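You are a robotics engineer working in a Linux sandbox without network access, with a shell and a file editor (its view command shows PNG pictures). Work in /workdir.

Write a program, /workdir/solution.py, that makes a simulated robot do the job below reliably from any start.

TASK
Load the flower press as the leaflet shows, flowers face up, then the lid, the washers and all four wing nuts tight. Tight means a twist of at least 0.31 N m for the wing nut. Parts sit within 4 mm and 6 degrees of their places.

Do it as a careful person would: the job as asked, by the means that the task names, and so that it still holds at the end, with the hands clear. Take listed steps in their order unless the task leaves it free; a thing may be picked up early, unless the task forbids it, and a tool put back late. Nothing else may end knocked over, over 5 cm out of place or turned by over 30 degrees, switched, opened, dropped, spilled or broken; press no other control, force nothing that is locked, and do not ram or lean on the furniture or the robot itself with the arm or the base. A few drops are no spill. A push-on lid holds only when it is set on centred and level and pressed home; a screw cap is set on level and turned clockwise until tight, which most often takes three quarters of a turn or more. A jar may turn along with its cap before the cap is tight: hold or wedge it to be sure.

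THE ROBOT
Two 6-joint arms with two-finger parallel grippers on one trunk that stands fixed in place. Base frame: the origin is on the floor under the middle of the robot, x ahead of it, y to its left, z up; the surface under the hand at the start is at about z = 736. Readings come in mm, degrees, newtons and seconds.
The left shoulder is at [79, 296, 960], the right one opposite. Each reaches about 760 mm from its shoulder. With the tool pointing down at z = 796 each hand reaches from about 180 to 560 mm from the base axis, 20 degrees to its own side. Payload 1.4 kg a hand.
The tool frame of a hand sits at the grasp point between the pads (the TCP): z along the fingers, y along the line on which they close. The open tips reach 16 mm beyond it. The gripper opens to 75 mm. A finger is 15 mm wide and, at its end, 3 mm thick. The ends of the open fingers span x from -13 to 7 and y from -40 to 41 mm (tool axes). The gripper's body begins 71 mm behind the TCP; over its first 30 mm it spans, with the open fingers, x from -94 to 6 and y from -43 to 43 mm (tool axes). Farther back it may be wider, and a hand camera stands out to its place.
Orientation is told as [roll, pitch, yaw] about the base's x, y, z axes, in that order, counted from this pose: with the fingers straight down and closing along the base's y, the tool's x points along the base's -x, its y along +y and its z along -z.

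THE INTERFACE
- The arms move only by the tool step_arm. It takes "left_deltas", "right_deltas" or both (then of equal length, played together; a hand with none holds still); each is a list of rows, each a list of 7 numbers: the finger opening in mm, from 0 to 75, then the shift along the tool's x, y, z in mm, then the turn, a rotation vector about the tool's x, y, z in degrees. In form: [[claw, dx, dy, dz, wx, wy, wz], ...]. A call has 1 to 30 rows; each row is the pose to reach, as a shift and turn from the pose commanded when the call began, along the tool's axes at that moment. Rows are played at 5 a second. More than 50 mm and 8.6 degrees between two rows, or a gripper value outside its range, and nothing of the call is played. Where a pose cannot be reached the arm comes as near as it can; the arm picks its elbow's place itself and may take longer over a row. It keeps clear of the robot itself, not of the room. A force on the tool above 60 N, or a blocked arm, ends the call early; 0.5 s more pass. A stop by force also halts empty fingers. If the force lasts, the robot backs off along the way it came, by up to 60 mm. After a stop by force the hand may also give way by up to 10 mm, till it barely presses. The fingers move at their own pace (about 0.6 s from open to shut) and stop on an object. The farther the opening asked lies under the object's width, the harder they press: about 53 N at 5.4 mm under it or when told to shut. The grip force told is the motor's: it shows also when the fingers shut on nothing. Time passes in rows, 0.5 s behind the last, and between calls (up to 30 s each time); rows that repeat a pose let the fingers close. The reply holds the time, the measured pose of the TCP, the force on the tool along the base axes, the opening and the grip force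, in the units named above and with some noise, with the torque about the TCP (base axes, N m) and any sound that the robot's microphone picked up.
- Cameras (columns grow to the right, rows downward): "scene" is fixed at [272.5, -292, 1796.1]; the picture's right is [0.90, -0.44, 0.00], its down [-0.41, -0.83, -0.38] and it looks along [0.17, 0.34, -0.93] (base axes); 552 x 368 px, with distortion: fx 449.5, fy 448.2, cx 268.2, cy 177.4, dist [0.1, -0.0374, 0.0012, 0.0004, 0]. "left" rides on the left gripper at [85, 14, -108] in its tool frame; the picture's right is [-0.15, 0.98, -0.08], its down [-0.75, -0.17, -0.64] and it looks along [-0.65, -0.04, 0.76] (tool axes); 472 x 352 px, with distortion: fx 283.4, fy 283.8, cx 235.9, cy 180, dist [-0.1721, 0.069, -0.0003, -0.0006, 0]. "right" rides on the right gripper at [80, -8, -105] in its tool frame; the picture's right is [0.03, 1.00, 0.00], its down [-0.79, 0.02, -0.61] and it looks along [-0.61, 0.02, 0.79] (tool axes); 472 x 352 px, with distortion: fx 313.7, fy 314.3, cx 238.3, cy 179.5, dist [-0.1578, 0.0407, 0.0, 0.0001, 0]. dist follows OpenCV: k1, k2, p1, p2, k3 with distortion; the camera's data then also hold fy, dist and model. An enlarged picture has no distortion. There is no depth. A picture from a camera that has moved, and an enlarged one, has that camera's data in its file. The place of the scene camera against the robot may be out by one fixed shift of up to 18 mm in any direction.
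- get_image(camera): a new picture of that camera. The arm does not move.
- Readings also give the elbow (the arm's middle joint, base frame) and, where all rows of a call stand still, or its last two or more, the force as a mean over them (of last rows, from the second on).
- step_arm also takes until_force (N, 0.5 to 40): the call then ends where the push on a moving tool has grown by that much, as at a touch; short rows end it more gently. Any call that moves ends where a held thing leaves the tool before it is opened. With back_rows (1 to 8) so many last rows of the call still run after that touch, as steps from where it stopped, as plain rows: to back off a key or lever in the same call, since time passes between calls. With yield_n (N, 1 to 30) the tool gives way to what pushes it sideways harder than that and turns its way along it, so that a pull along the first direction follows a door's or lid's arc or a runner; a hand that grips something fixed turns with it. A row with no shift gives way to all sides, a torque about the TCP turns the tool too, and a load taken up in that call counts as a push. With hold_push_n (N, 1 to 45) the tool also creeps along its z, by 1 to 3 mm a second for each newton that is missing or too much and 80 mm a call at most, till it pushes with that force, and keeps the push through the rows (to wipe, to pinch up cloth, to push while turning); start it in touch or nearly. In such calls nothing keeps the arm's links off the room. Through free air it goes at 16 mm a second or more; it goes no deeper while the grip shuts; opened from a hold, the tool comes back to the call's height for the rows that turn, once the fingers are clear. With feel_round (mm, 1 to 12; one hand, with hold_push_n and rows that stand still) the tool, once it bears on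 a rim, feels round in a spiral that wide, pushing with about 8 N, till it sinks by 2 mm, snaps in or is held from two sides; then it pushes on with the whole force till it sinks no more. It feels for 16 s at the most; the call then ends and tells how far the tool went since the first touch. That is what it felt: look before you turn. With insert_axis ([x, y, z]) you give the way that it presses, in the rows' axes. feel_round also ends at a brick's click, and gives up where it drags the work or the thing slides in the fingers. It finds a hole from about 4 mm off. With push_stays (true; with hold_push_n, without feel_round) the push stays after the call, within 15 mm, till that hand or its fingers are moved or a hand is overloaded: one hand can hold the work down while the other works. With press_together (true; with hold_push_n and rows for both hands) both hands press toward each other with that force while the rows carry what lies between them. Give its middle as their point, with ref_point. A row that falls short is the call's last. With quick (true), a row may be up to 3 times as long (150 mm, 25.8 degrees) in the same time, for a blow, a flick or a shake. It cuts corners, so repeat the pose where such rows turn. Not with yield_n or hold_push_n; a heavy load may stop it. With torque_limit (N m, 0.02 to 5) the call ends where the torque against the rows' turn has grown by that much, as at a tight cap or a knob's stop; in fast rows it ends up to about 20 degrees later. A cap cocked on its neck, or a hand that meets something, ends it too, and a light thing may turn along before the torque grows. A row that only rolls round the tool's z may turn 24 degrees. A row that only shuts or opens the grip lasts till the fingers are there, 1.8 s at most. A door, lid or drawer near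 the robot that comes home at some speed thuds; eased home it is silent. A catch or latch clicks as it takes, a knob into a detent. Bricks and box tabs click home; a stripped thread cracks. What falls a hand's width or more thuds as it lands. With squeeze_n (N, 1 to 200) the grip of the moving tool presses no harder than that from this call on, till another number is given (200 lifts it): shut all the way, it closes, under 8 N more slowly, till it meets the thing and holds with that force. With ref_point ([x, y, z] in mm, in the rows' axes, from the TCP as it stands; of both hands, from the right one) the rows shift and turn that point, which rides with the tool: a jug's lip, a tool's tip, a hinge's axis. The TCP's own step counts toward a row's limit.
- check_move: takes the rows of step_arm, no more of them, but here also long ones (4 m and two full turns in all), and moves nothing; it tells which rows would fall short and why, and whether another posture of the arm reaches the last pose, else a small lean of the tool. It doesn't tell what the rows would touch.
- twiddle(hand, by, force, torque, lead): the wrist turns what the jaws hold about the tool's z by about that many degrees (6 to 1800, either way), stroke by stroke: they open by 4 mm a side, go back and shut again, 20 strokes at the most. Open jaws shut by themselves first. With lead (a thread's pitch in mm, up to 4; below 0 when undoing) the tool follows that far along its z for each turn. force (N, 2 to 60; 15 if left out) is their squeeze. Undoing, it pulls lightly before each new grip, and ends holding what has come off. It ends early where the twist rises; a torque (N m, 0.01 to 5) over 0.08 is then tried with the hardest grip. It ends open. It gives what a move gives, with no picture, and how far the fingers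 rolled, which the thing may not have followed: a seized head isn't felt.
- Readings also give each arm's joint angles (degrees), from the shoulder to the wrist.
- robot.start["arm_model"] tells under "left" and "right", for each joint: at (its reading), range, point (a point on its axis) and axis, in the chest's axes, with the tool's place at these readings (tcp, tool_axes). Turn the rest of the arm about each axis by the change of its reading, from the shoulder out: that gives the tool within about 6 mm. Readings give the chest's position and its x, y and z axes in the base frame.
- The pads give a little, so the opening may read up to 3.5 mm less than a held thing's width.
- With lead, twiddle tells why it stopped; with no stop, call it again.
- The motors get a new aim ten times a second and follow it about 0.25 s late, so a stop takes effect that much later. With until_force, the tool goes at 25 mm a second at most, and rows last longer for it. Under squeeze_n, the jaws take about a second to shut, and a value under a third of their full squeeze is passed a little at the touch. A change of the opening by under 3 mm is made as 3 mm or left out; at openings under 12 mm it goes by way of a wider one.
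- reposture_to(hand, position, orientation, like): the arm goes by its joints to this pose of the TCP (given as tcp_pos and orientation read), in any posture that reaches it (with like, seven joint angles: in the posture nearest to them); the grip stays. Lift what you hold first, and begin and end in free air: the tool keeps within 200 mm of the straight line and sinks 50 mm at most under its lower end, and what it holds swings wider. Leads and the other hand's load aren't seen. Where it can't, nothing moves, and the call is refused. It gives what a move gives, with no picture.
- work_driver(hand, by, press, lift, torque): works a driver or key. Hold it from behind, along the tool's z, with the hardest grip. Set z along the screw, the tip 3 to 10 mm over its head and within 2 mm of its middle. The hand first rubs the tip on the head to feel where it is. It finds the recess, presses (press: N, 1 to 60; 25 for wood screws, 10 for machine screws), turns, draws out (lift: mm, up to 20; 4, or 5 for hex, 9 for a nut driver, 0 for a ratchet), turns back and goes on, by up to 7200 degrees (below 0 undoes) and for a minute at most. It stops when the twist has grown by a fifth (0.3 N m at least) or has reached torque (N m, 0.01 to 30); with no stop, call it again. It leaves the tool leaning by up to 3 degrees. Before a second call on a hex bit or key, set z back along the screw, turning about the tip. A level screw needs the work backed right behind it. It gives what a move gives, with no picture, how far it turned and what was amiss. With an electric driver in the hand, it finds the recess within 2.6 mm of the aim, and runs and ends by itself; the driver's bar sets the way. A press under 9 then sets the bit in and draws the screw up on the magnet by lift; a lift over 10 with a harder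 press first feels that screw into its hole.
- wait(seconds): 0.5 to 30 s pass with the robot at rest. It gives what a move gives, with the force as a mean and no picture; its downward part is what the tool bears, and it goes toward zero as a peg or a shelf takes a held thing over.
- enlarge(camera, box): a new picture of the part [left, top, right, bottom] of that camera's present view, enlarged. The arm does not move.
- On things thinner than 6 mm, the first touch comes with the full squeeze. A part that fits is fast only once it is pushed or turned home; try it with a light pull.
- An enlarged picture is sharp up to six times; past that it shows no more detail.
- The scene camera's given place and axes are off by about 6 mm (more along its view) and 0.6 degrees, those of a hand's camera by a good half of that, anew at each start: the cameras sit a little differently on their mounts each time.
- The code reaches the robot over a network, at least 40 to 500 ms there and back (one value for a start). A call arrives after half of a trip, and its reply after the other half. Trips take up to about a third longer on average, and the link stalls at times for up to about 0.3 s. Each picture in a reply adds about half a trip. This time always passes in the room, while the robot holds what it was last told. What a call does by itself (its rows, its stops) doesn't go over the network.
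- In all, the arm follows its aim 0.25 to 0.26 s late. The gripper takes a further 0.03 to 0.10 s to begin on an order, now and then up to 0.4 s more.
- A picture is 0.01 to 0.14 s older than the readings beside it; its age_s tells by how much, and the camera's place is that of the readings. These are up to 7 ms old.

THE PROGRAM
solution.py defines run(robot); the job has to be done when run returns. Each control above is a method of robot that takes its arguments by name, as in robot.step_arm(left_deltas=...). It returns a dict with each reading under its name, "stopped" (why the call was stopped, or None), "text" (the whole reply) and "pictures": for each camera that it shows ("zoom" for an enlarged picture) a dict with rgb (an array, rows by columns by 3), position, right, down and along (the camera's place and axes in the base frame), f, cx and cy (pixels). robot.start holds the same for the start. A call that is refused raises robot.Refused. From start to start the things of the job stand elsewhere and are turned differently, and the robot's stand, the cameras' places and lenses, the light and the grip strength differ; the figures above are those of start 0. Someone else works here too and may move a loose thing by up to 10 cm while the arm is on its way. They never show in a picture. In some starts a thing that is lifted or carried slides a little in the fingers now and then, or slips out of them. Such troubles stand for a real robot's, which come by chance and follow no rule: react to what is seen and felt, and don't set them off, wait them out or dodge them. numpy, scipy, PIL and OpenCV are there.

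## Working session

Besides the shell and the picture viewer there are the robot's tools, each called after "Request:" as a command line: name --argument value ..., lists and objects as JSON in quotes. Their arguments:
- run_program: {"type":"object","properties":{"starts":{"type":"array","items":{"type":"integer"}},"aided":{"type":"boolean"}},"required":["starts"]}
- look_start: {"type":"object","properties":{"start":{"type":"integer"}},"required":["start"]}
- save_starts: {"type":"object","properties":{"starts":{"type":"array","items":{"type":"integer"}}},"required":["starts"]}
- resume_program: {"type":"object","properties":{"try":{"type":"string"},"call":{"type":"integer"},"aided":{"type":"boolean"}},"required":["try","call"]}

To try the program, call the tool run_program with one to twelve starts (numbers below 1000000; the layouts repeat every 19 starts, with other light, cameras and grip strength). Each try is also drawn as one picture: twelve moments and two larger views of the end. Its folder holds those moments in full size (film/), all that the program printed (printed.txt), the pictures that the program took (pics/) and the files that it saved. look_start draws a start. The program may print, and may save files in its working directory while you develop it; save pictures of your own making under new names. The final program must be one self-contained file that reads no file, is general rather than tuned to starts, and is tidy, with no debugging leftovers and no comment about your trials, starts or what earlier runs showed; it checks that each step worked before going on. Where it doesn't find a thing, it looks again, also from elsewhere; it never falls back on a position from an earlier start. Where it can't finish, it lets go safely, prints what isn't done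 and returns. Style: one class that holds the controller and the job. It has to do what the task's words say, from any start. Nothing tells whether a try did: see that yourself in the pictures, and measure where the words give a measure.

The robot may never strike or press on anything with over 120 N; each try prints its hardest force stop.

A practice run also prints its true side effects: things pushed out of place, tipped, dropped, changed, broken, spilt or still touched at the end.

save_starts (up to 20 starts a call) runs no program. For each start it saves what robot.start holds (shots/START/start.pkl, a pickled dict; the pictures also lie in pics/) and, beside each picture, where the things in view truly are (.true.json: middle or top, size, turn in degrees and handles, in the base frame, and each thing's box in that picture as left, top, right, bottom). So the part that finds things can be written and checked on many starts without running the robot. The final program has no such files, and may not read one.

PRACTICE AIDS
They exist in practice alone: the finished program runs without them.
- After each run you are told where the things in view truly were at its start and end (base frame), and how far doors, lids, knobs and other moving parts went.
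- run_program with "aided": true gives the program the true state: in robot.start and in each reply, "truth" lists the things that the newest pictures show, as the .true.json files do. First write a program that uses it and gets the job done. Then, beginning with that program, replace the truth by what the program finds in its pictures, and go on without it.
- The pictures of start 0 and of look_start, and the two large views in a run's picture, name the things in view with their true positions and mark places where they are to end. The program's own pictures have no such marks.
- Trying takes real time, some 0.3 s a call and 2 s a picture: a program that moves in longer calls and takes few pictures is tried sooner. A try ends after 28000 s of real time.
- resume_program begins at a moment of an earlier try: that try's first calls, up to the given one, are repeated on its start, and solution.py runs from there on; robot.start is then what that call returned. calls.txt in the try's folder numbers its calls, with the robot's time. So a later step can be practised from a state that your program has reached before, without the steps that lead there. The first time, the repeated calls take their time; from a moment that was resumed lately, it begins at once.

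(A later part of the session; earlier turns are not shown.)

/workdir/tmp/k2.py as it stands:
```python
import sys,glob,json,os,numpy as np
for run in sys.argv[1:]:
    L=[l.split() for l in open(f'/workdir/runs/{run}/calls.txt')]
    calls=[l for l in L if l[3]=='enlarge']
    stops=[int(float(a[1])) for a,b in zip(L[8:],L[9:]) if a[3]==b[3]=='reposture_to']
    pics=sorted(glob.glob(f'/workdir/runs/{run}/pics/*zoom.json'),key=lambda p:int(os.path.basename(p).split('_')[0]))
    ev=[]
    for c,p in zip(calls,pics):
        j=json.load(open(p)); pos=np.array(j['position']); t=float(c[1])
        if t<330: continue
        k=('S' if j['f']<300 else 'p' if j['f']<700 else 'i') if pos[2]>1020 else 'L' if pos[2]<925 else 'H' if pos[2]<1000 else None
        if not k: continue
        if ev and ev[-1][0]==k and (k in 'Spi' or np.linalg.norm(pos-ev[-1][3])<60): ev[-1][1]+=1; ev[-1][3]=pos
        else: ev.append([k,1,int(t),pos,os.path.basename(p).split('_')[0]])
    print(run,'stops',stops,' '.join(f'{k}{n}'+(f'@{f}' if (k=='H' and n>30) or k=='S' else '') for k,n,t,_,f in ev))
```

Request:
run_program --starts '[105,112,113,114,115,116,117,118,119,120,121,122]'

```text
start 105: the program ran to its end; ended at 3256 s after 1976 calls; force stops 0; side effects: none; picture: runs/041_start105/film.png
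truly, at the start (base frame, mm): flower press base middle [528.0, 14.0, 778.0], turned 104.0 degrees; spacer card middle [615.0, 334.0, 757.0], turned -89.0 degrees; daisy blotter middle [675.0, 176.0, 757.0], turned 75.0 degrees; spacer card middle [446.0, 204.0, 757.0], turned -107.0 degrees; pansy blotter middle [599.0, 193.0, 757.0], turned 81.0 degrees; spacer card middle [540.0, 346.0, 757.0], turned -98.0 degrees; fern blotter middle [694.0, 329.0, 757.0], turned 104.0 degrees; spacer card middle [523.0, 197.0, 757.0], turned 88.0 degrees; flower press lid middle [605.0, -173.0, 774.0], turned -52.0 degrees; thick washer middle [574.0, -322.0, 757.0], turned -79.0 degrees; wing nut middle [457.0, -170.0, 754.0], turned 93.0 degrees; wing nut middle [482.0, -242.0, 751.0], turned -167.0 degrees; wing nut middle [414.0, -314.0, 748.0], turned 78.0 degrees; wing nut middle [494.0, -320.0, 754.0], turned -57.0 degrees; iron middle [344.0, 780.0, 958.0], turned -89.0 degrees; blotter tray middle [569.0, 268.0, 748.0], turned -96.0 degrees
truly, at the end (base frame, mm): flower press base middle [390.0, -10.0, 778.0], turned 93.0 degrees; spacer card middle [390.0, -11.0, 786.0], turned 92.0 degrees; daisy blotter middle [389.0, -10.0, 767.0], turned -87.0 degrees; spacer card middle [389.0, -10.0, 763.0], turned 93.0 degrees; spacer card middle [389.0, -10.0, 778.0], turned 93.0 degrees; fern blotter middle [390.0, -10.0, 782.0], turned -87.0 degrees; spacer card middle [391.0, -11.0, 770.0], turned 93.0 degrees; flower press lid middle [390.0, -11.0, 804.0], turned -87.0 degrees; thick washer middle [364.0, -62.0, 798.0], turned 17.0 degrees; wing nut middle [359.0, 39.0, 808.0], turned -158.0 degrees; wing nut middle [364.0, -63.0, 808.0], turned -10.0 degrees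; wing nut middle [416.0, 42.0, 808.0], turned -114.0 degrees; wing nut middle [421.0, -60.0, 808.0], turned 104.0 degrees; iron middle [344.0, 780.0, 958.0], turned -89.0 degrees; blotter tray middle [569.0, 276.0, 748.0], turned -96.0 degrees; wing nut tray middle [568.0, -237.0, 749.0], turned -79.0 degrees
The press is loaded and its four wing nuts are tight.

start 112: the program ran to its end; ended at 3048 s after 2039 calls; force stops 0; side effects: none; picture: runs/041_start112/film.png
truly, at the start (base frame, mm): flower press base middle [513.0, 104.0, 783.0], turned -160.0 degrees; spacer card middle [609.0, 407.0, 764.0], turned -103.0 degrees; daisy blotter middle [446.0, 304.0, 764.0], turned -101.0 degrees; spacer card middle [655.0, 258.0, 764.0], turned 82.0 degrees; fern blotter middle [536.0, 424.0, 764.0], turned -108.0 degrees; spacer card middle [508.0, 290.0, 764.0], turned -95.0 degrees; pansy blotter middle [582.0, 281.0, 764.0], turned 69.0 degrees; spacer card middle [674.0, 392.0, 764.0], turned -106.0 degrees; flower press lid middle [560.0, -125.0, 780.0], turned 34.0 degrees; thick washer middle [533.0, -49.0, 764.0], turned 60.0 degrees; thick washer middle [515.0, -99.0, 764.0], turned -96.0 degrees; thick washer middle [481.0, -199.0, 764.0], turned -102.0 degrees; wing nut middle [356.0, -41.0, 754.0], turned -90.0 degrees; wing nut middle [314.0, -260.0, 754.0], turned -91.0 degrees; wing nut middle [351.0, -94.0, 754.0], turned 123.0 degrees; wing nut middle [406.0, -159.0, 761.0], turned -134.0 degrees
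truly, at the end (base frame, mm): flower press base middle [349.0, 19.0, 783.0], turned -101.0 degrees; spacer card middle [350.0, 19.0, 776.0], turned 79.0 degrees; daisy blotter middle [348.0, 20.0, 772.0], turned 79.0 degrees; fern blotter middle [349.0, 19.0, 779.0], turned 79.0 degrees; spacer card middle [348.0, 19.0, 769.0], turned 79.0 degrees; spacer card middle [349.0, 19.0, 790.0], turned 79.0 degrees; flower press lid middle [349.0, 19.0, 808.0], turned -101.0 degrees; thick washer middle [314.0, -23.0, 802.0], turned -141.0 degrees; thick washer middle [366.0, -33.0, 802.0], turned -58.0 degrees; wing nut middle [384.0, 61.0, 811.0], turned -112.0 degrees; wing nut middle [314.0, -23.0, 812.0], turned 31.0 degrees; wing nut middle [332.0, 71.0, 812.0], turned -104.0 degrees; wing nut middle [366.0, -34.0, 811.0], turned 19.0 degrees; blotter tray middle [553.0, 347.0, 755.0], turned -102.0 degrees; wing nut tray middle [522.0, -130.0, 756.0], turned -104.0 degrees
The press is loaded and its four wing nuts are tight.

start 113: the program ran to its end; ended at 2906 s after 1840 calls; force stops 0; side effects: none; picture: runs/041_start113/film.png
truly, at the start (base frame, mm): flower press base middle [517.0, 114.0, 782.0], turned -98.0 degrees; spacer card middle [425.0, 286.0, 763.0], turned 96.0 degrees; daisy blotter middle [476.0, 429.0, 763.0], turned 98.0 degrees; spacer card middle [630.0, 313.0, 763.0], turned 101.0 degrees; fern blotter middle [566.0, 303.0, 763.0], turned -80.0 degrees; spacer card middle [487.0, 293.0, 763.0], turned -81.0 degrees; pansy blotter middle [542.0, 435.0, 763.0], turned -82.0 degrees; spacer card middle [611.0, 446.0, 763.0], turned 102.0 degrees; flower press lid middle [563.0, -76.0, 777.0], turned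 59.0 degrees; thick washer middle [514.0, -27.0, 761.0], turned -95.0 degrees; thick washer middle [512.0, -145.0, 761.0], turned -77.0 degrees; thick washer middle [513.0, -198.0, 761.0], turned -81.0 degrees; wing nut middle [354.0, -18.0, 755.0], turned -144.0 degrees; wing nut middle [437.0, -102.0, 759.0], turned 109.0 degrees; wing nut middle [422.0, -253.0, 755.0], turned 177.0 degrees; wing nut middle [430.0, -187.0, 759.0], turned 117.0 degrees
truly, at the end (base frame, mm): flower press base middle [349.0, -2.0, 782.0], turned -104.0 degrees; spacer card middle [348.0, -2.0, 768.0], turned -104.0 degrees; daisy blotter middle [348.0, -2.0, 771.0], turned -104.0 degrees; spacer card middle [348.0, -2.0, 790.0], turned -104.0 degrees; fern blotter middle [348.0, -1.0, 779.0], turned -104.0 degrees; spacer card middle [349.0, -2.0, 775.0], turned -104.0 degrees; pansy blotter middle [348.0, -2.0, 786.0], turned -104.0 degrees; spacer card middle [349.0, -3.0, 782.0], turned -104.0 degrees; flower press lid middle [349.0, -2.0, 808.0], turned 76.0 degrees; thick washer middle [334.0, 53.0, 802.0], turned 158.0 degrees; thick washer middle [364.0, -56.0, 802.0], turned -19.0 degrees; wing nut middle [334.0, 53.0, 811.0], turned -26.0 degrees; wing nut middle [388.0, 40.0, 812.0], turned 6.0 degrees; wing nut middle [310.0, -43.0, 812.0], turned -55.0 degrees; wing nut middle [364.0, -56.0, 812.0], turned 89.0 degrees; blotter tray middle [514.0, 364.0, 754.0], turned -81.0 degrees
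The press is loaded and its four wing nuts are tight.

start 114: the program ran to its end; ended at 3221 s after 2023 calls; force stops 0; side effects: none; picture: runs/041_start114/film.png
truly, at the start (base frame, mm): flower press base middle [547.0, 99.0, 772.0], turned 51.0 degrees; spacer card middle [609.0, 291.0, 751.0], turned -102.0 degrees; daisy blotter middle [679.0, 271.0, 751.0], turned 69.0 degrees; spacer card middle [457.0, 327.0, 751.0], turned 71.0 degrees; pansy blotter middle [636.0, 433.0, 751.0], turned -86.0 degrees; spacer card middle [560.0, 447.0, 751.0], turned 87.0 degrees; fern blotter middle [717.0, 417.0, 751.0], turned 83.0 degrees; spacer card middle [535.0, 310.0, 751.0], turned -102.0 degrees; flower press lid middle [602.0, -122.0, 767.0], turned -94.0 degrees; thick washer middle [534.0, -56.0, 752.0], turned -92.0 degrees; thick washer middle [532.0, -107.0, 752.0], turned 79.0 degrees; thick washer middle [529.0, -166.0, 752.0], turned -96.0 degrees; thick washer middle [525.0, -224.0, 752.0], turned -68.0 degrees; wing nut middle [402.0, -4.0, 742.0], turned 14.0 degrees; wing nut middle [448.0, -288.0, 742.0], turned 86.0 degrees; wing nut middle [388.0, -200.0, 742.0], turned -60.0 degrees
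truly, at the end (base frame, mm): flower press base middle [355.0, -3.0, 772.0], turned 98.0 degrees; spacer card middle [355.0, -3.0, 781.0], turned 98.0 degrees; daisy blotter middle [355.0, -3.0, 761.0], turned -82.0 degrees; spacer card middle [355.0, -3.0, 757.0], turned -82.0 degrees; spacer card middle [355.0, -3.0, 773.0], turned -82.0 degrees; fern blotter middle [356.0, -3.0, 777.0], turned -82.0 degrees; spacer card middle [355.0, -4.0, 765.0], turned 98.0 degrees; flower press lid middle [355.0, -3.0, 799.0], turned -81.0 degrees; thick washer middle [334.0, -58.0, 793.0], turned 81.0 degrees; thick washer middle [375.0, 52.0, 793.0], turned -27.0 degrees; thick washer middle [391.0, -50.0, 793.0], turned 60.0 degrees; thick washer middle [319.0, 43.0, 793.0], turned -148.0 degrees; wing nut middle [334.0, -59.0, 803.0], turned -113.0 degrees; wing nut middle [376.0, 52.0, 803.0], turned 69.0 degrees; wing nut middle [391.0, -50.0, 803.0], turned -157.0 degrees; wing nut middle [319.0, 43.0, 803.0], turned -101.0 degrees
The press is loaded and its four wing nuts are tight.

start 115: the program ran to its end; ended at 2647 s after 1298 calls; force stops 0; side effects: none; picture: runs/041_start115/film.png
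truly, at the start (base frame, mm): flower press base middle [532.0, 10.0, 779.0], turned 71.0 degrees; spacer card middle [418.0, 201.0, 761.0], turned 89.0 degrees; daisy blotter middle [564.0, 184.0, 761.0], turned 84.0 degrees; spacer card middle [639.0, 179.0, 761.0], turned 81.0 degrees; pansy blotter middle [505.0, 333.0, 761.0], turned -80.0 degrees; spacer card middle [492.0, 185.0, 761.0], turned 83.0 degrees; fern blotter middle [660.0, 317.0, 761.0], turned -108.0 degrees; spacer card middle [582.0, 323.0, 761.0], turned 80.0 degrees; flower press lid middle [537.0, -191.0, 777.0], turned -175.0 degrees; thick washer middle [526.0, -264.0, 760.0], turned 104.0 degrees; thick washer middle [540.0, -315.0, 760.0], turned 107.0 degrees; wing nut middle [414.0, -185.0, 757.0], turned -9.0 degrees; wing nut middle [413.0, -219.0, 757.0], turned 76.0 degrees; wing nut middle [394.0, -299.0, 753.0], turned -128.0 degrees; wing nut middle [474.0, -358.0, 757.0], turned 167.0 degrees; iron middle [283.0, 756.0, 958.0], turned -88.0 degrees
truly, at the end (base frame, mm): flower press base middle [348.0, -24.0, 779.0], turned 52.0 degrees; spacer card middle [349.0, -24.0, 765.0], turned 52.0 degrees; daisy blotter middle [349.0, -24.0, 769.0], turned 52.0 degrees; pansy blotter middle [348.0, -23.0, 776.0], turned 52.0 degrees; spacer card middle [348.0, -24.0, 772.0], turned 52.0 degrees; fern blotter middle [347.0, -24.0, 783.0], turned 52.0 degrees; spacer card middle [349.0, -24.0, 779.0], turned -128.0 degrees; flower press lid middle [348.0, -23.0, 804.0], turned -128.0 degrees; thick washer middle [357.0, 31.0, 798.0], turned -52.0 degrees; thick washer middle [340.0, -78.0, 798.0], turned 160.0 degrees; wing nut middle [413.0, -185.0, 757.0], turned -9.0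 degrees; wing nut middle [412.0, -219.0, 757.0], turned 76.0 degrees; wing nut middle [473.0, -358.0, 757.0], turned 167.0 degrees; iron middle [283.0, 756.0, 958.0], turned -88.0 degrees; blotter tray middle [535.0, 261.0, 752.0], turned -96.0 degrees; wing nut tray middle [529.0, -233.0, 752.0], turned -74.0 degrees
Stopped because no washer could be found. Not done: putting on the lid and the washers, tightening the wing nuts.

start 116: the program ran to its end; ended at 3232 s after 1979 calls; force stops 0; side effects: none; picture: runs/041_start116/film.png
truly, at the start (base frame, mm): flower press base middle [502.0, 67.0, 776.0], turned -108.0 degrees; spacer card middle [503.0, 394.0, 754.0], turned 80.0 degrees; daisy blotter middle [540.0, 239.0, 754.0], turned 87.0 degrees; spacer card middle [613.0, 220.0, 754.0], turned -96.0 degrees; pansy blotter middle [470.0, 255.0, 754.0], turned 91.0 degrees; spacer card middle [575.0, 378.0, 754.0], turned -95.0 degrees; fern blotter middle [396.0, 272.0, 754.0], turned 85.0 degrees; spacer card middle [648.0, 362.0, 754.0], turned 78.0 degrees; flower press lid middle [539.0, -144.0, 771.0], turned 139.0 degrees; thick washer middle [494.0, -204.0, 753.0], turned -106.0 degrees; thick washer middle [476.0, -257.0, 753.0], turned 46.0 degrees; wing nut middle [393.0, -73.0, 744.0], turned 82.0 degrees; wing nut middle [389.0, -238.0, 748.0], turned 158.0 degrees; wing nut middle [352.0, -150.0, 744.0], turned -26.0 degrees; wing nut middle [406.0, -212.0, 751.0], turned 140.0 degrees; iron middle [299.0, 834.0, 951.0], turned -89.0 degrees
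truly, at the end (base frame, mm): flower press base middle [338.0, -11.0, 776.0], turned -86.0 degrees; spacer card middle [337.0, -12.0, 760.0], turned -86.0 degrees; daisy blotter middle [338.0, -12.0, 764.0], turned -86.0 degrees; spacer card middle [337.0, -11.0, 776.0], turned 94.0 degrees; pansy blotter middle [338.0, -11.0, 772.0], turned -87.0 degrees; spacer card middle [337.0, -11.0, 768.0], turned 94.0 degrees; fern blotter middle [337.0, -11.0, 780.0], turned -86.0 degrees; spacer card middle [338.0, -11.0, 784.0], turned -86.0 degrees; flower press lid middle [338.0, -12.0, 804.0], turned 95.0 degrees; thick washer middle [311.0, -67.0, 797.0], turned -35.0 degrees; thick washer middle [371.0, -62.0, 797.0], turned -138.0 degrees; wing nut middle [304.0, 39.0, 808.0], turned 164.0 degrees; wing nut middle [312.0, -67.0, 808.0], turned 151.0 degrees; wing nut middle [363.0, 44.0, 808.0], turned 1.0 degrees; wing nut middle [371.0, -62.0, 808.0], turned 116.0 degrees; blotter tray middle [523.0, 318.0, 745.0], turned -102.0 degrees
The press is loaded and its four wing nuts are tight.

start 117: the program ran to its end; ended at 3458 s after 1863 calls; force stops 0; side effects: none; picture: runs/041_start117/film.png
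truly, at the start (base frame, mm): flower press base middle [521.0, 100.0, 777.0], turned 5.0 degrees; spacer card middle [536.0, 461.0, 758.0], turned 101.0 degrees; daisy blotter middle [394.0, 290.0, 758.0], turned -81.0 degrees; spacer card middle [628.0, 320.0, 758.0], turned -79.0 degrees; fern blotter middle [472.0, 303.0, 758.0], turned 88.0 degrees; spacer card middle [462.0, 447.0, 758.0], turned -78.0 degrees; pansy blotter middle [549.0, 307.0, 758.0], turned -73.0 degrees; spacer card middle [610.0, 466.0, 758.0], turned 91.0 degrees; flower press lid middle [587.0, -119.0, 773.0], turned 45.0 degrees; thick washer middle [523.0, -71.0, 757.0], turned 112.0 degrees; thick washer middle [568.0, -241.0, 757.0], turned 96.0 degrees; wing nut middle [381.0, -16.0, 751.0], turned -101.0 degrees; wing nut middle [326.0, -132.0, 751.0], turned 116.0 degrees; wing nut middle [475.0, -233.0, 754.0], turned -54.0 degrees; wing nut middle [497.0, -265.0, 754.0], turned 54.0 degrees; blotter tray middle [504.0, 379.0, 749.0], turned -84.0 degrees
truly, at the end (base frame, mm): flower press base middle [352.0, 8.0, 777.0], turned 90.0 degrees; spacer card middle [353.0, 9.0, 770.0], turned -90.0 degrees; daisy blotter middle [352.0, 8.0, 767.0], turned -91.0 degrees; spacer card middle [353.0, 9.0, 785.0], turned -90.0 degrees; fern blotter middle [353.0, 8.0, 774.0], turned -90.0 degrees; spacer card middle [353.0, 9.0, 763.0], turned 90.0 degrees; pansy blotter middle [353.0, 9.0, 782.0], turned -90.0 degrees; spacer card middle [353.0, 8.0, 778.0], turned -90.0 degrees; flower press lid middle [352.0, 8.0, 803.0], turned 90.0 degrees; thick washer middle [325.0, -41.0, 797.0], turned 65.0 degrees; wing nut middle [325.0, 58.0, 807.0], turned -88.0 degrees; wing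 nut middle [380.0, -41.0, 807.0], turned -115.0 degrees; wing nut middle [380.0, 58.0, 807.0], turned 83.0 degrees; wing nut middle [325.0, -41.0, 807.0], turned -141.0 degrees; blotter tray middle [501.0, 378.0, 749.0], turned -82.0 degrees; iron middle [242.0, 855.0, 957.0], turned -85.0 degrees
The press is loaded and its four wing nuts are tight.

start 118: the program ran to its end; ended at 3137 s after 1949 calls; force stops 0; side effects: none; picture: runs/041_start118/film.png
truly, at the start (base frame, mm): flower press base middle [517.0, 9.0, 781.0], turned 95.0 degrees; spacer card middle [440.0, 213.0, 759.0], turned -104.0 degrees; daisy blotter middle [650.0, 171.0, 759.0], turned -87.0 degrees; spacer card middle [578.0, 187.0, 759.0], turned 86.0 degrees; pansy blotter middle [603.0, 325.0, 759.0], turned -109.0 degrees; spacer card middle [529.0, 335.0, 759.0], turned 69.0 degrees; fern blotter middle [672.0, 310.0, 759.0], turned 78.0 degrees; spacer card middle [510.0, 200.0, 759.0], turned 81.0 degrees; flower press lid middle [575.0, -192.0, 777.0], turned -20.0 degrees; thick washer middle [506.0, -137.0, 760.0], turned -99.0 degrees; thick washer middle [503.0, -251.0, 760.0], turned 86.0 degrees; thick washer middle [501.0, -301.0, 760.0], turned -86.0 degrees; wing nut middle [384.0, -85.0, 750.0], turned 32.0 degrees; wing nut middle [354.0, -381.0, 750.0], turned 25.0 degrees; wing nut middle [356.0, -229.0, 750.0], turned -117.0 degrees; wing nut middle [413.0, -298.0, 757.0], turned -174.0 degrees
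truly, at the end (base frame, mm): flower press base middle [358.0, -9.0, 781.0], turned 112.0 degrees; spacer card middle [358.0, -8.0, 766.0], turned -69.0 degrees; daisy blotter middle [357.0, -9.0, 770.0], turned 112.0 degrees; spacer card middle [358.0, -9.0, 790.0], turned -69.0 degrees; pansy blotter middle [359.0, -9.0, 778.0], turned 112.0 degrees; spacer card middle [357.0, -9.0, 774.0], turned -69.0 degrees; spacer card middle [358.0, -9.0, 782.0], turned -69.0 degrees; flower press lid middle [357.0, -9.0, 809.0], turned 112.0 degrees; thick washer middle [404.0, -48.0, 802.0], turned 23.0 degrees; thick washer middle [350.0, -69.0, 802.0], turned 87.0 degrees; thick washer middle [365.0, 50.0, 802.0], turned 1.0 degrees; thick washer middle [311.0, 29.0, 802.0], turned -170.0 degrees; wing nut middle [311.0, 28.0, 813.0], turned 62.0 degrees; wing nut middle [366.0, 50.0, 813.0], turned 88.0 degrees; wing nut middle [350.0, -69.0, 813.0], turned -111.0 degrees; wing nut middle [405.0, -47.0, 813.0], turned -47.0 degrees
The press is loaded and its four wing nuts are tight.

start 119: the program ran to its end; ended at 3427 s after 1918 calls; force stops 0; side effects: none; picture: runs/041_start119/film.png
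truly, at the start (base frame, mm): flower press base middle [514.0, 19.0, 778.0], turned -158.0 degrees; spacer card middle [510.0, 232.0, 760.0], turned -86.0 degrees; daisy blotter middle [664.0, 246.0, 760.0], turned 96.0 degrees; spacer card middle [570.0, 378.0, 760.0], turned 89.0 degrees; pansy blotter middle [491.0, 372.0, 760.0], turned -84.0 degrees; spacer card middle [593.0, 242.0, 760.0], turned 98.0 degrees; fern blotter middle [438.0, 223.0, 760.0], turned 84.0 degrees; spacer card middle [645.0, 394.0, 760.0], turned 100.0 degrees; flower press lid middle [640.0, -186.0, 773.0], turned 98.0 degrees; thick washer middle [547.0, -109.0, 759.0], turned -75.0 degrees; thick washer middle [558.0, -158.0, 759.0], turned -81.0 degrees; thick washer middle [567.0, -214.0, 759.0], turned 101.0 degrees; thick washer middle [574.0, -264.0, 759.0], turned 84.0 degrees; wing nut middle [454.0, 87.0, 752.0], turned -82.0 degrees; wing nut middle [478.0, -201.0, 756.0], turned 68.0 degrees; wing nut middle [406.0, -181.0, 752.0], turned 177.0 degrees
truly, at the end (base frame, mm): flower press base middle [362.0, -5.0, 778.0], turned -77.0 degrees; spacer card middle [362.0, -5.0, 764.0], turned -76.0 degrees; daisy blotter middle [361.0, -6.0, 768.0], turned 104.0 degrees; spacer card middle [362.0, -6.0, 771.0], turned -77.0 degrees; pansy blotter middle [362.0, -4.0, 775.0], turned 104.0 degrees; spacer card middle [362.0, -5.0, 779.0], turned 103.0 degrees; fern blotter middle [362.0, -6.0, 782.0], turned 103.0 degrees; spacer card middle [362.0, -6.0, 786.0], turned -77.0 degrees; flower press lid middle [362.0, -5.0, 804.0], turned 103.0 degrees; thick washer middle [324.0, 36.0, 798.0], turned -143.0 degrees; thick washer middle [400.0, -46.0, 798.0], turned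 14.0 degrees; thick washer middle [377.0, 48.0, 798.0], turned 171.0 degrees; thick washer middle [347.0, -59.0, 798.0], turned 82.0 degrees; wing nut middle [324.0, 36.0, 807.0], turned -126.0 degrees; wing nut middle [377.0, 48.0, 807.0], turned 30.0 degrees; wing nut middle [400.0, -47.0, 808.0], turned -52.0 degrees
The press is loaded and its four wing nuts are tight.

start 120: the program ran to its end; ended at 3127 s after 1782 calls; force stops 0; side effects: none; picture: runs/041_start120/film.png
truly, at the start (base frame, mm): flower press base middle [523.0, 34.0, 778.0], turned 130.0 degrees; spacer card middle [420.0, 225.0, 758.0], turned 78.0 degrees; daisy blotter middle [499.0, 221.0, 758.0], turned -88.0 degrees; spacer card middle [573.0, 217.0, 758.0], turned -81.0 degrees; pansy blotter middle [649.0, 209.0, 758.0], turned -66.0 degrees; spacer card middle [505.0, 366.0, 758.0], turned -96.0 degrees; fern blotter middle [655.0, 358.0, 758.0], turned -102.0 degrees; spacer card middle [579.0, 362.0, 758.0], turned -107.0 degrees; flower press lid middle [529.0, -264.0, 774.0], turned 52.0 degrees; thick washer middle [485.0, -143.0, 757.0], turned -97.0 degrees; thick washer middle [486.0, -199.0, 757.0], turned -77.0 degrees; wing nut middle [352.0, 188.0, 751.0], turned 27.0 degrees; wing nut middle [318.0, -256.0, 751.0], turned 131.0 degrees; wing nut middle [392.0, -241.0, 755.0], turned -50.0 degrees; wing nut middle [415.0, -282.0, 755.0], turned -31.0 degrees; blotter tray middle [541.0, 291.0, 749.0], turned -95.0 degrees
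truly, at the end (base frame, mm): flower press base middle [356.0, -12.0, 778.0], turned 109.0 degrees; spacer card middle [356.0, -11.0, 763.0], turned 109.0 degrees; daisy blotter middle [355.0, -11.0, 767.0], turned -71.0 degrees; spacer card middle [356.0, -11.0, 778.0], turned -71.0 degrees; pansy blotter middle [356.0, -11.0, 774.0], turned -71.0 degrees; spacer card middle [355.0, -11.0, 771.0], turned 109.0 degrees; fern blotter middle [357.0, -11.0, 782.0], turned -71.0 degrees; spacer card middle [356.0, -10.0, 786.0], turned 108.0 degrees; flower press lid middle [356.0, -11.0, 804.0], turned 110.0 degrees; thick washer middle [346.0, -68.0, 797.0], turned 103.0 degrees; wing nut middle [314.0, 26.0, 808.0], turned 98.0 degrees; wing nut middle [399.0, -49.0, 807.0], turned -132.0 degrees; wing nut middle [366.0, 44.0, 808.0], turned -1.0 degrees; wing nut middle [347.0, -68.0, 807.0], turned -2.0 degrees; blotter tray middle [531.0, 290.0, 749.0], turned -96.0 degrees; wing nut tray middle [500.0, -226.0, 749.0], turned -89.0 degrees
The press is loaded and its four wing nuts are tight.

start 121: the program ran to its end; ended at 2611 s after 1759 calls; force stops 0; side effects: none; picture: runs/041_start121/film.png
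truly, at the start (base frame, mm): flower press base middle [550.0, -29.0, 772.0], turned -172.0 degrees; spacer card middle [543.0, 323.0, 750.0], turned 92.0 degrees; daisy blotter middle [627.0, 328.0, 750.0], turned -92.0 degrees; spacer card middle [624.0, 175.0, 750.0], turned 102.0 degrees; pansy blotter middle [388.0, 175.0, 750.0], turned 96.0 degrees; spacer card middle [470.0, 320.0, 750.0], turned 98.0 degrees; fern blotter middle [549.0, 174.0, 750.0], turned -75.0 degrees; spacer card middle [469.0, 178.0, 750.0], turned 105.0 degrees; flower press lid middle [625.0, -170.0, 764.0], turned 116.0 degrees; thick washer middle [533.0, -155.0, 749.0], turned -67.0 degrees; thick washer middle [553.0, -211.0, 749.0], turned -73.0 degrees; thick washer middle [570.0, -269.0, 749.0], turned 97.0 degrees; thick washer middle [587.0, -319.0, 749.0], turned -79.0 degrees; wing nut middle [367.0, -112.0, 743.0], turned -9.0 degrees; wing nut middle [352.0, -293.0, 743.0], turned 158.0 degrees; wing nut middle [462.0, -236.0, 747.0], turned 49.0 degrees
truly, at the end (base frame, mm): flower press base middle [356.0, 3.0, 772.0], turned -68.0 degrees; spacer card middle [356.0, 3.0, 772.0], turned -67.0 degrees; daisy blotter middle [356.0, 3.0, 760.0], turned -68.0 degrees; pansy blotter middle [357.0, 3.0, 768.0], turned -68.0 degrees; spacer card middle [356.0, 4.0, 756.0], turned -68.0 degrees; fern blotter middle [356.0, 3.0, 776.0], turned -67.0 degrees; spacer card middle [355.0, 2.0, 764.0], turned 112.0 degrees; flower press lid middle [356.0, 3.0, 799.0], turned 113.0 degrees; thick washer middle [308.0, 40.0, 793.0], turned -166.0 degrees; thick washer middle [403.0, -35.0, 793.0], turned -76.0 degrees; thick washer middle [348.0, -57.0, 793.0], turned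 179.0 degrees; wing nut middle [309.0, 40.0, 803.0], turned 28.0 degrees; wing nut middle [403.0, -35.0, 803.0], turned 6.0 degrees; wing nut middle [363.0, 63.0, 803.0], turned 48.0 degrees; wing nut middle [349.0, -58.0, 803.0], turned -105.0 degrees; iron middle [302.0, 752.0, 945.0], turned -87.0 degrees
The press is loaded and its four wing nuts are tight.

start 122: the program ran to its end; ended at 2751 s after 1828 calls; force stops 0; side effects: none; picture: runs/041_start122/film.png
truly, at the start (base frame, mm): flower press base middle [527.0, 5.0, 780.0], turned -180.0 degrees; spacer card middle [550.0, 395.0, 759.0], turned 76.0 degrees; daisy blotter middle [481.0, 246.0, 759.0], turned -84.0 degrees; spacer card middle [565.0, 248.0, 759.0], turned 95.0 degrees; fern blotter middle [477.0, 396.0, 759.0], turned -95.0 degrees; spacer card middle [404.0, 243.0, 759.0], turned -75.0 degrees; pansy blotter middle [636.0, 252.0, 759.0], turned 98.0 degrees; spacer card middle [636.0, 399.0, 759.0], turned -87.0 degrees; flower press lid middle [655.0, -147.0, 774.0], turned -156.0 degrees; thick washer middle [553.0, -118.0, 760.0], turned -86.0 degrees; wing nut middle [475.0, -124.0, 757.0], turned 111.0 degrees; wing nut middle [412.0, -264.0, 752.0], turned 13.0 degrees; wing nut middle [439.0, -199.0, 752.0], turned -54.0 degrees; wing nut middle [496.0, -259.0, 757.0], turned -111.0 degrees; blotter tray middle [519.0, 320.0, 750.0], turned -86.0 degrees
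truly, at the end (base frame, mm): flower press base middle [358.0, 2.0, 780.0], turned -87.0 degrees; spacer card middle [357.0, 1.0, 773.0], turned -87.0 degrees; daisy blotter middle [358.0, 1.0, 769.0], turned -87.0 degrees; fern blotter middle [358.0, 2.0, 777.0], turned -87.0 degrees; spacer card middle [358.0, 1.0, 765.0], turned -87.0 degrees; pansy blotter middle [358.0, 2.0, 784.0], turned -87.0 degrees; spacer card middle [358.0, 1.0, 788.0], turned 93.0 degrees; flower press lid middle [358.0, 2.0, 807.0], turned -87.0 degrees; thick washer middle [390.0, -47.0, 800.0], turned -166.0 degrees; thick washer middle [332.0, -50.0, 800.0], turned 174.0 degrees; wing nut middle [389.0, -48.0, 811.0], turned -63.0 degrees; wing nut middle [332.0, -51.0, 811.0], turned -50.0 degrees; blotter tray middle [513.0, 320.0, 750.0], turned -85.0 degrees; wing nut tray middle [570.0, -198.0, 751.0], turned -86.0 degrees
The press is loaded and its four wing nuts are tight.
```

```bash
cd /workdir
python3 tmp/k2.py runs/041_start115 2>&1 | head -60; cat tmp/j1.py; cat tmp/j2.py; cat tmp/j3.py
```

```text
Traceback (most recent call last):
  File "/workdir/tmp/k2.py", line 3, in <module>
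    L=[l.split() for l in open(f'/workdir/runs/{run}/calls.txt')]
                          ~~~~^^^^^^^^^^^^^^^^^^^^^^^^^^^^^^^^^^
FileNotFoundError: [Errno 2] No such file or directory: '/workdir/runs/runs/041_start115/calls.txt'
import sys,glob,json,os,numpy as np
run=sys.argv[1]; a,b=int(sys.argv[2]),int(sys.argv[3]); st=int(sys.argv[4]) if len(sys.argv)>4 else 1
calls=[l.split() for l in open(f'/workdir/runs/{run}/calls.txt') if 'enlarge' in l]
pics=sorted(glob.glob(f'/workdir/runs/{run}/pics/*zoom.json'),key=lambda p:int(os.path.basename(p).split('_')[0]))
last=None
for c,p in zip(calls,pics):
    n=int(os.path.basename(p).split('_')[0]); t=float(c[1])
    if a<=t<=b:
        j=json.load(open(p)); pos=np.array(j['position']); al=np.array(j['along'])
        spot=pos+al*(750-pos[2])/al[2]
        if last is None or np.linalg.norm(pos-last)>st: print(n,c[0],int(t),pos.round().astype(int),spot[:2].round().astype(int),int(j['f']),end=' | ')
        last=pos
import sys,cv2,numpy as np
run=sys.argv[1]; ns=[int(x) for x in sys.argv[2].split(',')]; cols=int(sys.argv[3]); w=int(sys.argv[4]) if len(sys.argv)>4 else 400
ims=[]
for n in ns:
    im=cv2.imread(f'/workdir/runs/{run}/pics/{n:03d}_zoom.png')
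    if im is None: im=np.zeros((30,40,3),np.uint8)
    im=cv2.resize(im,(w,w*3//4),interpolation=cv2.INTER_AREA); cv2.putText(im,str(n),(2,14),0,.5,(0,0,255)); ims.append(im)
while len(ims)%cols: ims.append(ims[0]*0)
cv2.imwrite('/workdir/tmp/s.png',np.vstack([np.hstack(ims[i:i+cols]) for i in range(0,len(ims),cols)]))
import sys,json; sys.path.insert(0,'/workdir/dev')
from harness import *
def bare(start):
    st=pickle.load(open(f'/workdir/shots/{start}/start.pkl','rb'))
    return FlowerPress(Record(start=st,Refused=KeyError))
def jview(s,run,n,arm,opening=42):
    j=json.load(open(f'/workdir/runs/{run}/pics/{n:03d}_zoom.json')); fr=s.camera_pose(j)
    return Record(rgb=cv2.imread(f'/workdir/runs/{run}/pics/{n:03d}_zoom.png')[...,::-1].copy(),f=j['f'],frame=fr,tool=fr@inverse(arm.mount),name=arm.name,centre=np.array([j['cx'],j['cy']]),opening=opening)
if __name__=='__main__':
    s=bare(105); run='039_start105'
    ns=sorted(int(os.path.basename(p).split('_')[0]) for p in glob.glob(f'/workdir/runs/{run}/pics/*zoom.json'))
    s.table=741; s.learn_table_tone.__func__
    vs=[jview(s,run,n,s.left,75) for n in ns[:24]]; vs=[v for v in vs if v.f<400]
    s.lenses={'left':s.lenses['left']}; s.learn_table_tone(vs); print(s.table_tone)
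    s.scale=float(sys.argv[1]); s.n=0
    for n in (1452,1546,1552,1643,1672,1682):
        s.press=s.make_thing('base',pose(spin(55),[345,0,741])); s.things=[s.press]
        lid=s.make_thing('lid',np.eye(4)); seat=pose(None,[0,0,47.25])
        s.press.parts=[solid(apply(seat,p.points)) for p in lid.parts]+s.press.parts
        s.fitted=[]
        for st in s.STUDS:
            for k,h in(('washer',56),('nut',62)):
                t=s.make_thing(k,np.eye(4)); t.seat=pose(None,np.r_[st,h]*s.scale); s.fitted.append(t)
        v=jview(s,run,n,s.left); c=jview(s,run,ns[ns.index(n)+1],s.left)
        print(n,s.spot(s.press,[v],50),s.press.frame[:3,3],bearing(s.press.frame[:,0]))
        s.fit(s.press,[v],[3,3,6,1,1,2],6)
        print('  press',s.fit(s.press,[v],[3,3,1,0,0,2],6),s.press.frame[:3,3])
        nut=max(s.on_press('nut'),key=lambda t:(s.press.frame@t.seat)[0,3])
        s.close_up=lambda *a:c
        print('  nut',s.see_nut(s.left,nut),s.dbg,nut.seat[:3,3])
        if n==1672: ims=[overlay(s,v,[s.press]),overlay(s,c,[nut])]
    cv2.imwrite('/workdir/tmp/s.png',np.hstack([cv2.resize(i,(700,525)) for i in ims]))
```

View /workdir/runs/041_start115/film.png

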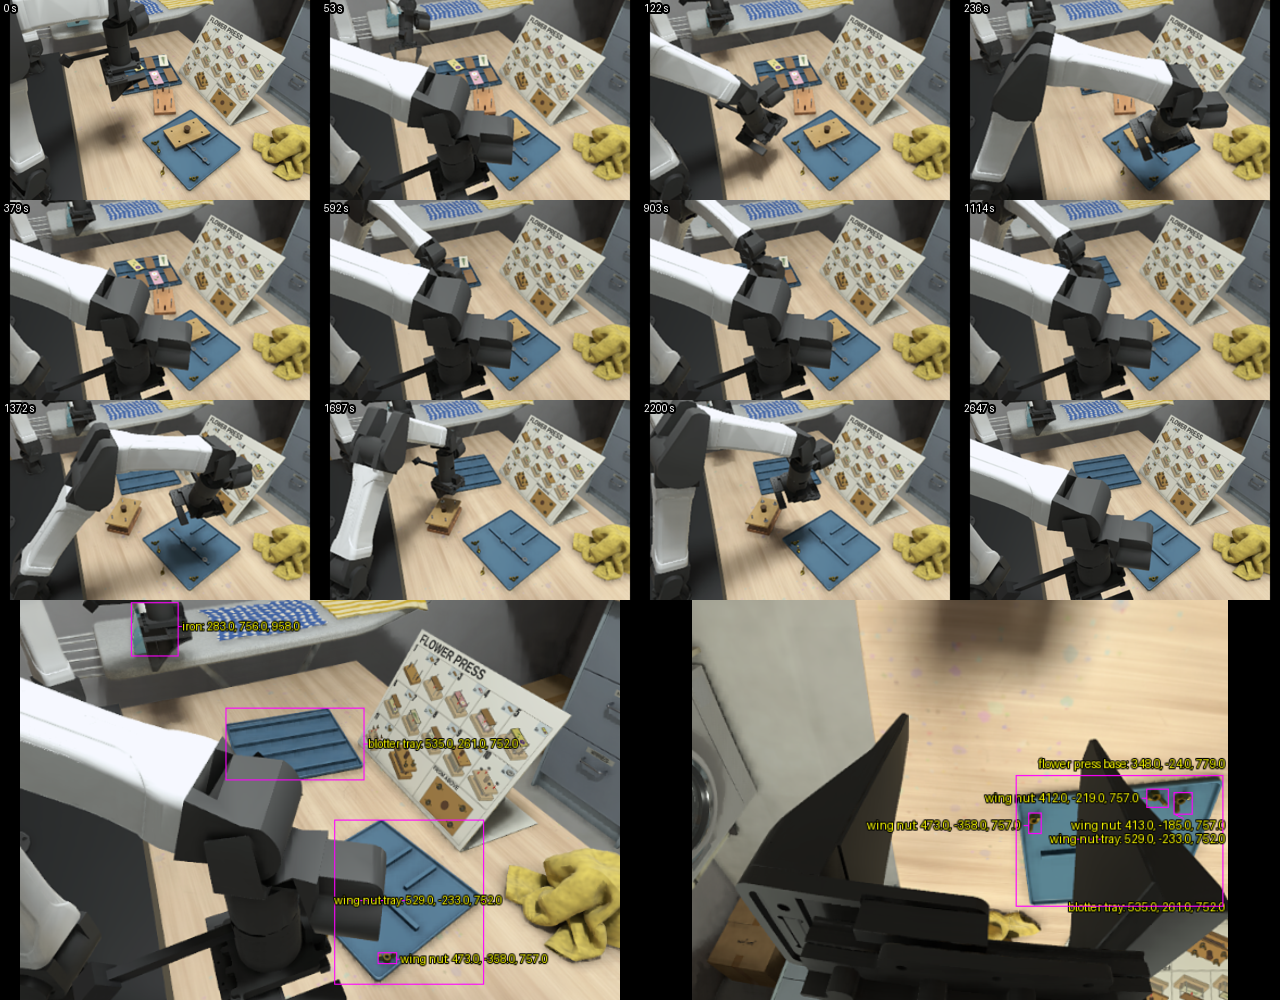

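```bash
cd /workdir && python3 tmp/k2.py 041_start115 2>&1 | head -60; python3 tmp/j1.py 041_start115 1300 2000 12
```

```text
041_start115 stops [] i4 L4 S6@225 L4 p2 H1 H3 H2 H1 L5 H7 L6 H2 L5 H7 L6 H2 L5 H10 L6 H2 L5 H7 L6 H2 L5 H7 L6 H2 L6 H7 L6 H2 L5 H19 L6 H2 L4 S6@716 H1 L4 H4 H11 S11@774 i11 H1 i3 H1 i13 L5 H5 L2 H2 L5 H7 L2 H2 L5 H5 L2 H2 S11@1018 i12 H1 i1 H1 i3 H1 i6 S33@1122 i1 H1 i1 H1 i2 H1 i4 H1 i2 H1 i9 S22@1262 H1 i6 H1 i1 H1 i2 H1 i6
751 695 1300 [283   6 952] [433 -95] 720 | 770 713 1327 [279   5 968] [ 439 -104] 255 | 774 717 1337 [ 538  538 1079] [503 436] 268 | 776 719 1340 [ 538  446 1076] [499 343] 268 | 778 721 1344 [ 533  356 1079] [495 247] 268 | 780 723 1347 [ 494  272 1076] [490 157] 268 | 782 725 1352 [ 473  130 1080] [530 233] 268 | 784 727 1356 [ 468   35 1082] [526 134] 268 | 787 730 1365 [ 498   15 1080] [ 499 -107] 255 | 789 732 1368 [ 501  -83 1080] [ 502 -203] 255 | 792 734 1372 [ 498 -175 1081] [ 497 -293] 255 | 794 736 1375 [ 458 -270 1079] [ 491 -386] 255 | 796 738 1380 [ 502 -416 1084] [ 472 -314] 255 | 798 740 1385 [ 524 -330 1047] [ 529 -242] 1206 | 800 742 1388 [ 408 -315 1017] [ 630 -309] 1375 | 802 744 1393 [ 500 -238 1042] [ 531 -340] 1206 | 804 746 1397 [ 394 -274 1018] [ 614 -256] 1395 | 806 748 1401 [ 500 -126 1044] [ 502 -233] 1206 | 808 750 1405 [ 369 -193 1016] [ 583 -149] 1358 | 810 752 1410 [ 591 -164 1002] [ 731 -237] 1194 | 812 754 1416 [ 637 -199 1023] [ 686 -108] 1492 | 815 757 1426 [ 598   57 1002] [789  92] 1204 | 817 759 1432 [ 627   86 1010] [709 -25] 1554 | 820 762 1443 [ 593  -98 1004] [ 731 -154] 1209 | 823 764 1449 [ 642 -129 1027] [671 -44] 1520 | 826 767 1460 [ 639   92 1008] [721 -12] 1569 | 831 772 1472 [ 405 -479 1046] [ 378 -385] 1206 | 833 774 1476 [ 268 -414 1021] [ 473 -455] 1339 | 836 777 1484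 [ 300   45 1050] [352 131] 1233 | 838 779 1489 [ 217  166 1004] [423  29] 1352 | 840 781 1494 [ 585   31 1004] [774  61] 1205 | 842 783 1500 [ 612   64 1008] [688 -55] 1528 | 844 785 1506 [ 329  267 1042] [293 164] 1235 | 846 787 1509 [ 180  299 1008] [404 195] 1552 | 849 790 1517 [ 362 -456 1051] [ 337 -363] 1209 | 851 792 1521 [ 224 -391 1021] [ 429 -431] 1358 | 855 795 1529 [ 606  367 1017] [725 287] 1204 | 857 797 1533 [503 369 932] [930 335] 1587 | 860 800 1542 [ 349 -448 1051] [ 325 -354] 1209 | 862 802 1546 [ 211 -383 1020] [ 416 -422] 1358 | 865 805 1554 [ 374  233 1039] [339 131] 1217 | 867 807 1558 [ 222  270 1004] [462 184] 1403 | 870 810 1567 [ 590 -133  986] [ 750 -191] 1210 | 872 812 1573 [ 664 -161 1032] [700 -79] 1595 | 874 814 1579 [ 335  -52 1092] [ 341 -177] 1221 | 876 816 1583 [ 224 -155 1064] [452 -59] 1322 | 878 818 1588 [ 294  -27 1094] [ 331 -145] 1319 | 880 820 1592 [ 199 -139 1065] [415 -32] 1304 | 882 822 1596 [ 358  -14 1090] [ 388 -134] 1304 | 884 824 1600 [ 258 -116 1065] [484 -18] 1322 | 888 827 1610 [ 295  -23 1097] [378  57] 1331 | 890 829 1614 [ 232   99 1053] [460 -78] 1334 | 892 831 1618 [ 363   -9 1095] [447  73] 1331 | 894 833 1622 [ 287  103 1052] [533 -61] 1350 | 896 835 1626 [ 329   18 1094] [414 100] 1348 | 898 837 1630 [ 252  131 1051] [496 -32] 1334 | 902 841 1643 [468 -80 911] [ 506 -226] 1101 | 904 843 1647 [470 -83 877] [ 501 -197] 1693 | 913 852 1662 [468 -83 897] [ 502 -216] 1496 | 916 855 1668 [313  75 941] [422 -62] 255 | 923 862 1680 [302  81 932] [413 -51] 1581 | 927 866 1687 [304  83 920] [405 -45] 1744 | 935 873 1699 [301  82 967] [426 -83] 255 | 939 877 1708 [ 519 -184  909] [ 517 -337] 997 | 941 879 1712 [ 519 -185  875] [ 518 -304] 1540 | 949 887 1725 [ 516 -185  897] [ 515 -326] 1372 | 952 890 1732 [287 -52 942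] [ 423 -156] 255 | 959 897 1742 [272 -44 933] [ 414 -145] 1384 | 975 913 1767 [272 -46 967] [ 433 -168] 255 | 979 917 1776 [ 562 -386  913] [ 546 -245] 985 | 981 919 1781 [ 561 -387  877] [ 548 -277] 1518 | 990 927 1794 [ 558 -386  900] [ 543 -257] 1374 | 993 930 1803 [356  40 941] [466 -95] 255 | 1000 937 1815 [343  48 931] [456 -84] 1584 | 1014 951 1838 [344  48 966] [ 472 -113] 255 | 1018 955 1849 [ 538  539 1081] [502 437] 268 | 1020 957 1852 [ 538  447 1074] [499 343] 268 | 1022 959 1855 [ 533  358 1078] [495 248] 268 | 1024 961 1859 [ 497  271 1075] [492 157] 268 | 1026 963 1864 [ 474  130 1078] [531 233] 268 | 1028 965 1867 [ 468   37 1083] [525 135] 268 | 1031 968 1876 [ 502   16 1077] [ 504 -104] 255 | 1033 970 1880 [ 501  -82 1079] [ 503 -202] 255 | 1036 972 1883 [ 496 -176 1081] [ 495 -295] 255 | 1038 974 1887 [ 458 -271 1077] [ 489 -387] 255 | 1040 976 1892 [ 501 -416 1085] [ 470 -313] 255 | 1042 978 1898 [ 593 -162 1003] [ 732 -234] 1195 | 1044 980 1904 [ 637 -197 1027] [ 688 -104] 1516 | 1046 982 1910 [ 590  -98 1004] [ 727 -155] 1209 | 1048 984 1916 [ 638 -127 1031] [670 -39] 1547 | 1051 987 1926 [ 640   95 1011] [721 -10] 1547 | 1056 992 1938 [ 404 -479 1047] [ 377 -385] 1206 | 1058 994 1942 [ 268 -414 1021] [ 473 -454] 1358 | 1061 997 1947 [ 244 -507 1029] [ 200 -341] 1567 | 1064 1000 1955 [ 298   45 1048] [348 132] 1217 | 1066 1002 1959 [ 217  165 1005] [423  29] 1352 | 1068 1004 1965 [ 585   33 1004] [776  63] 1217 | 1070 1006 1971 [ 612   63 1008] [689 -55] 1552 | 1073 1009 1980 [ 349 -448 1048] [ 323 -354] 1209 | 1076 1011 1984 [ 211 -383 1022] [ 419 -423] 1356 | 1078 1013 1988 [ 363 -456 1050] [ 337 -364] 1225 | 1080 1015 1992 [ 225 -390 1021] [ 430 -430] 1339 | 
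```

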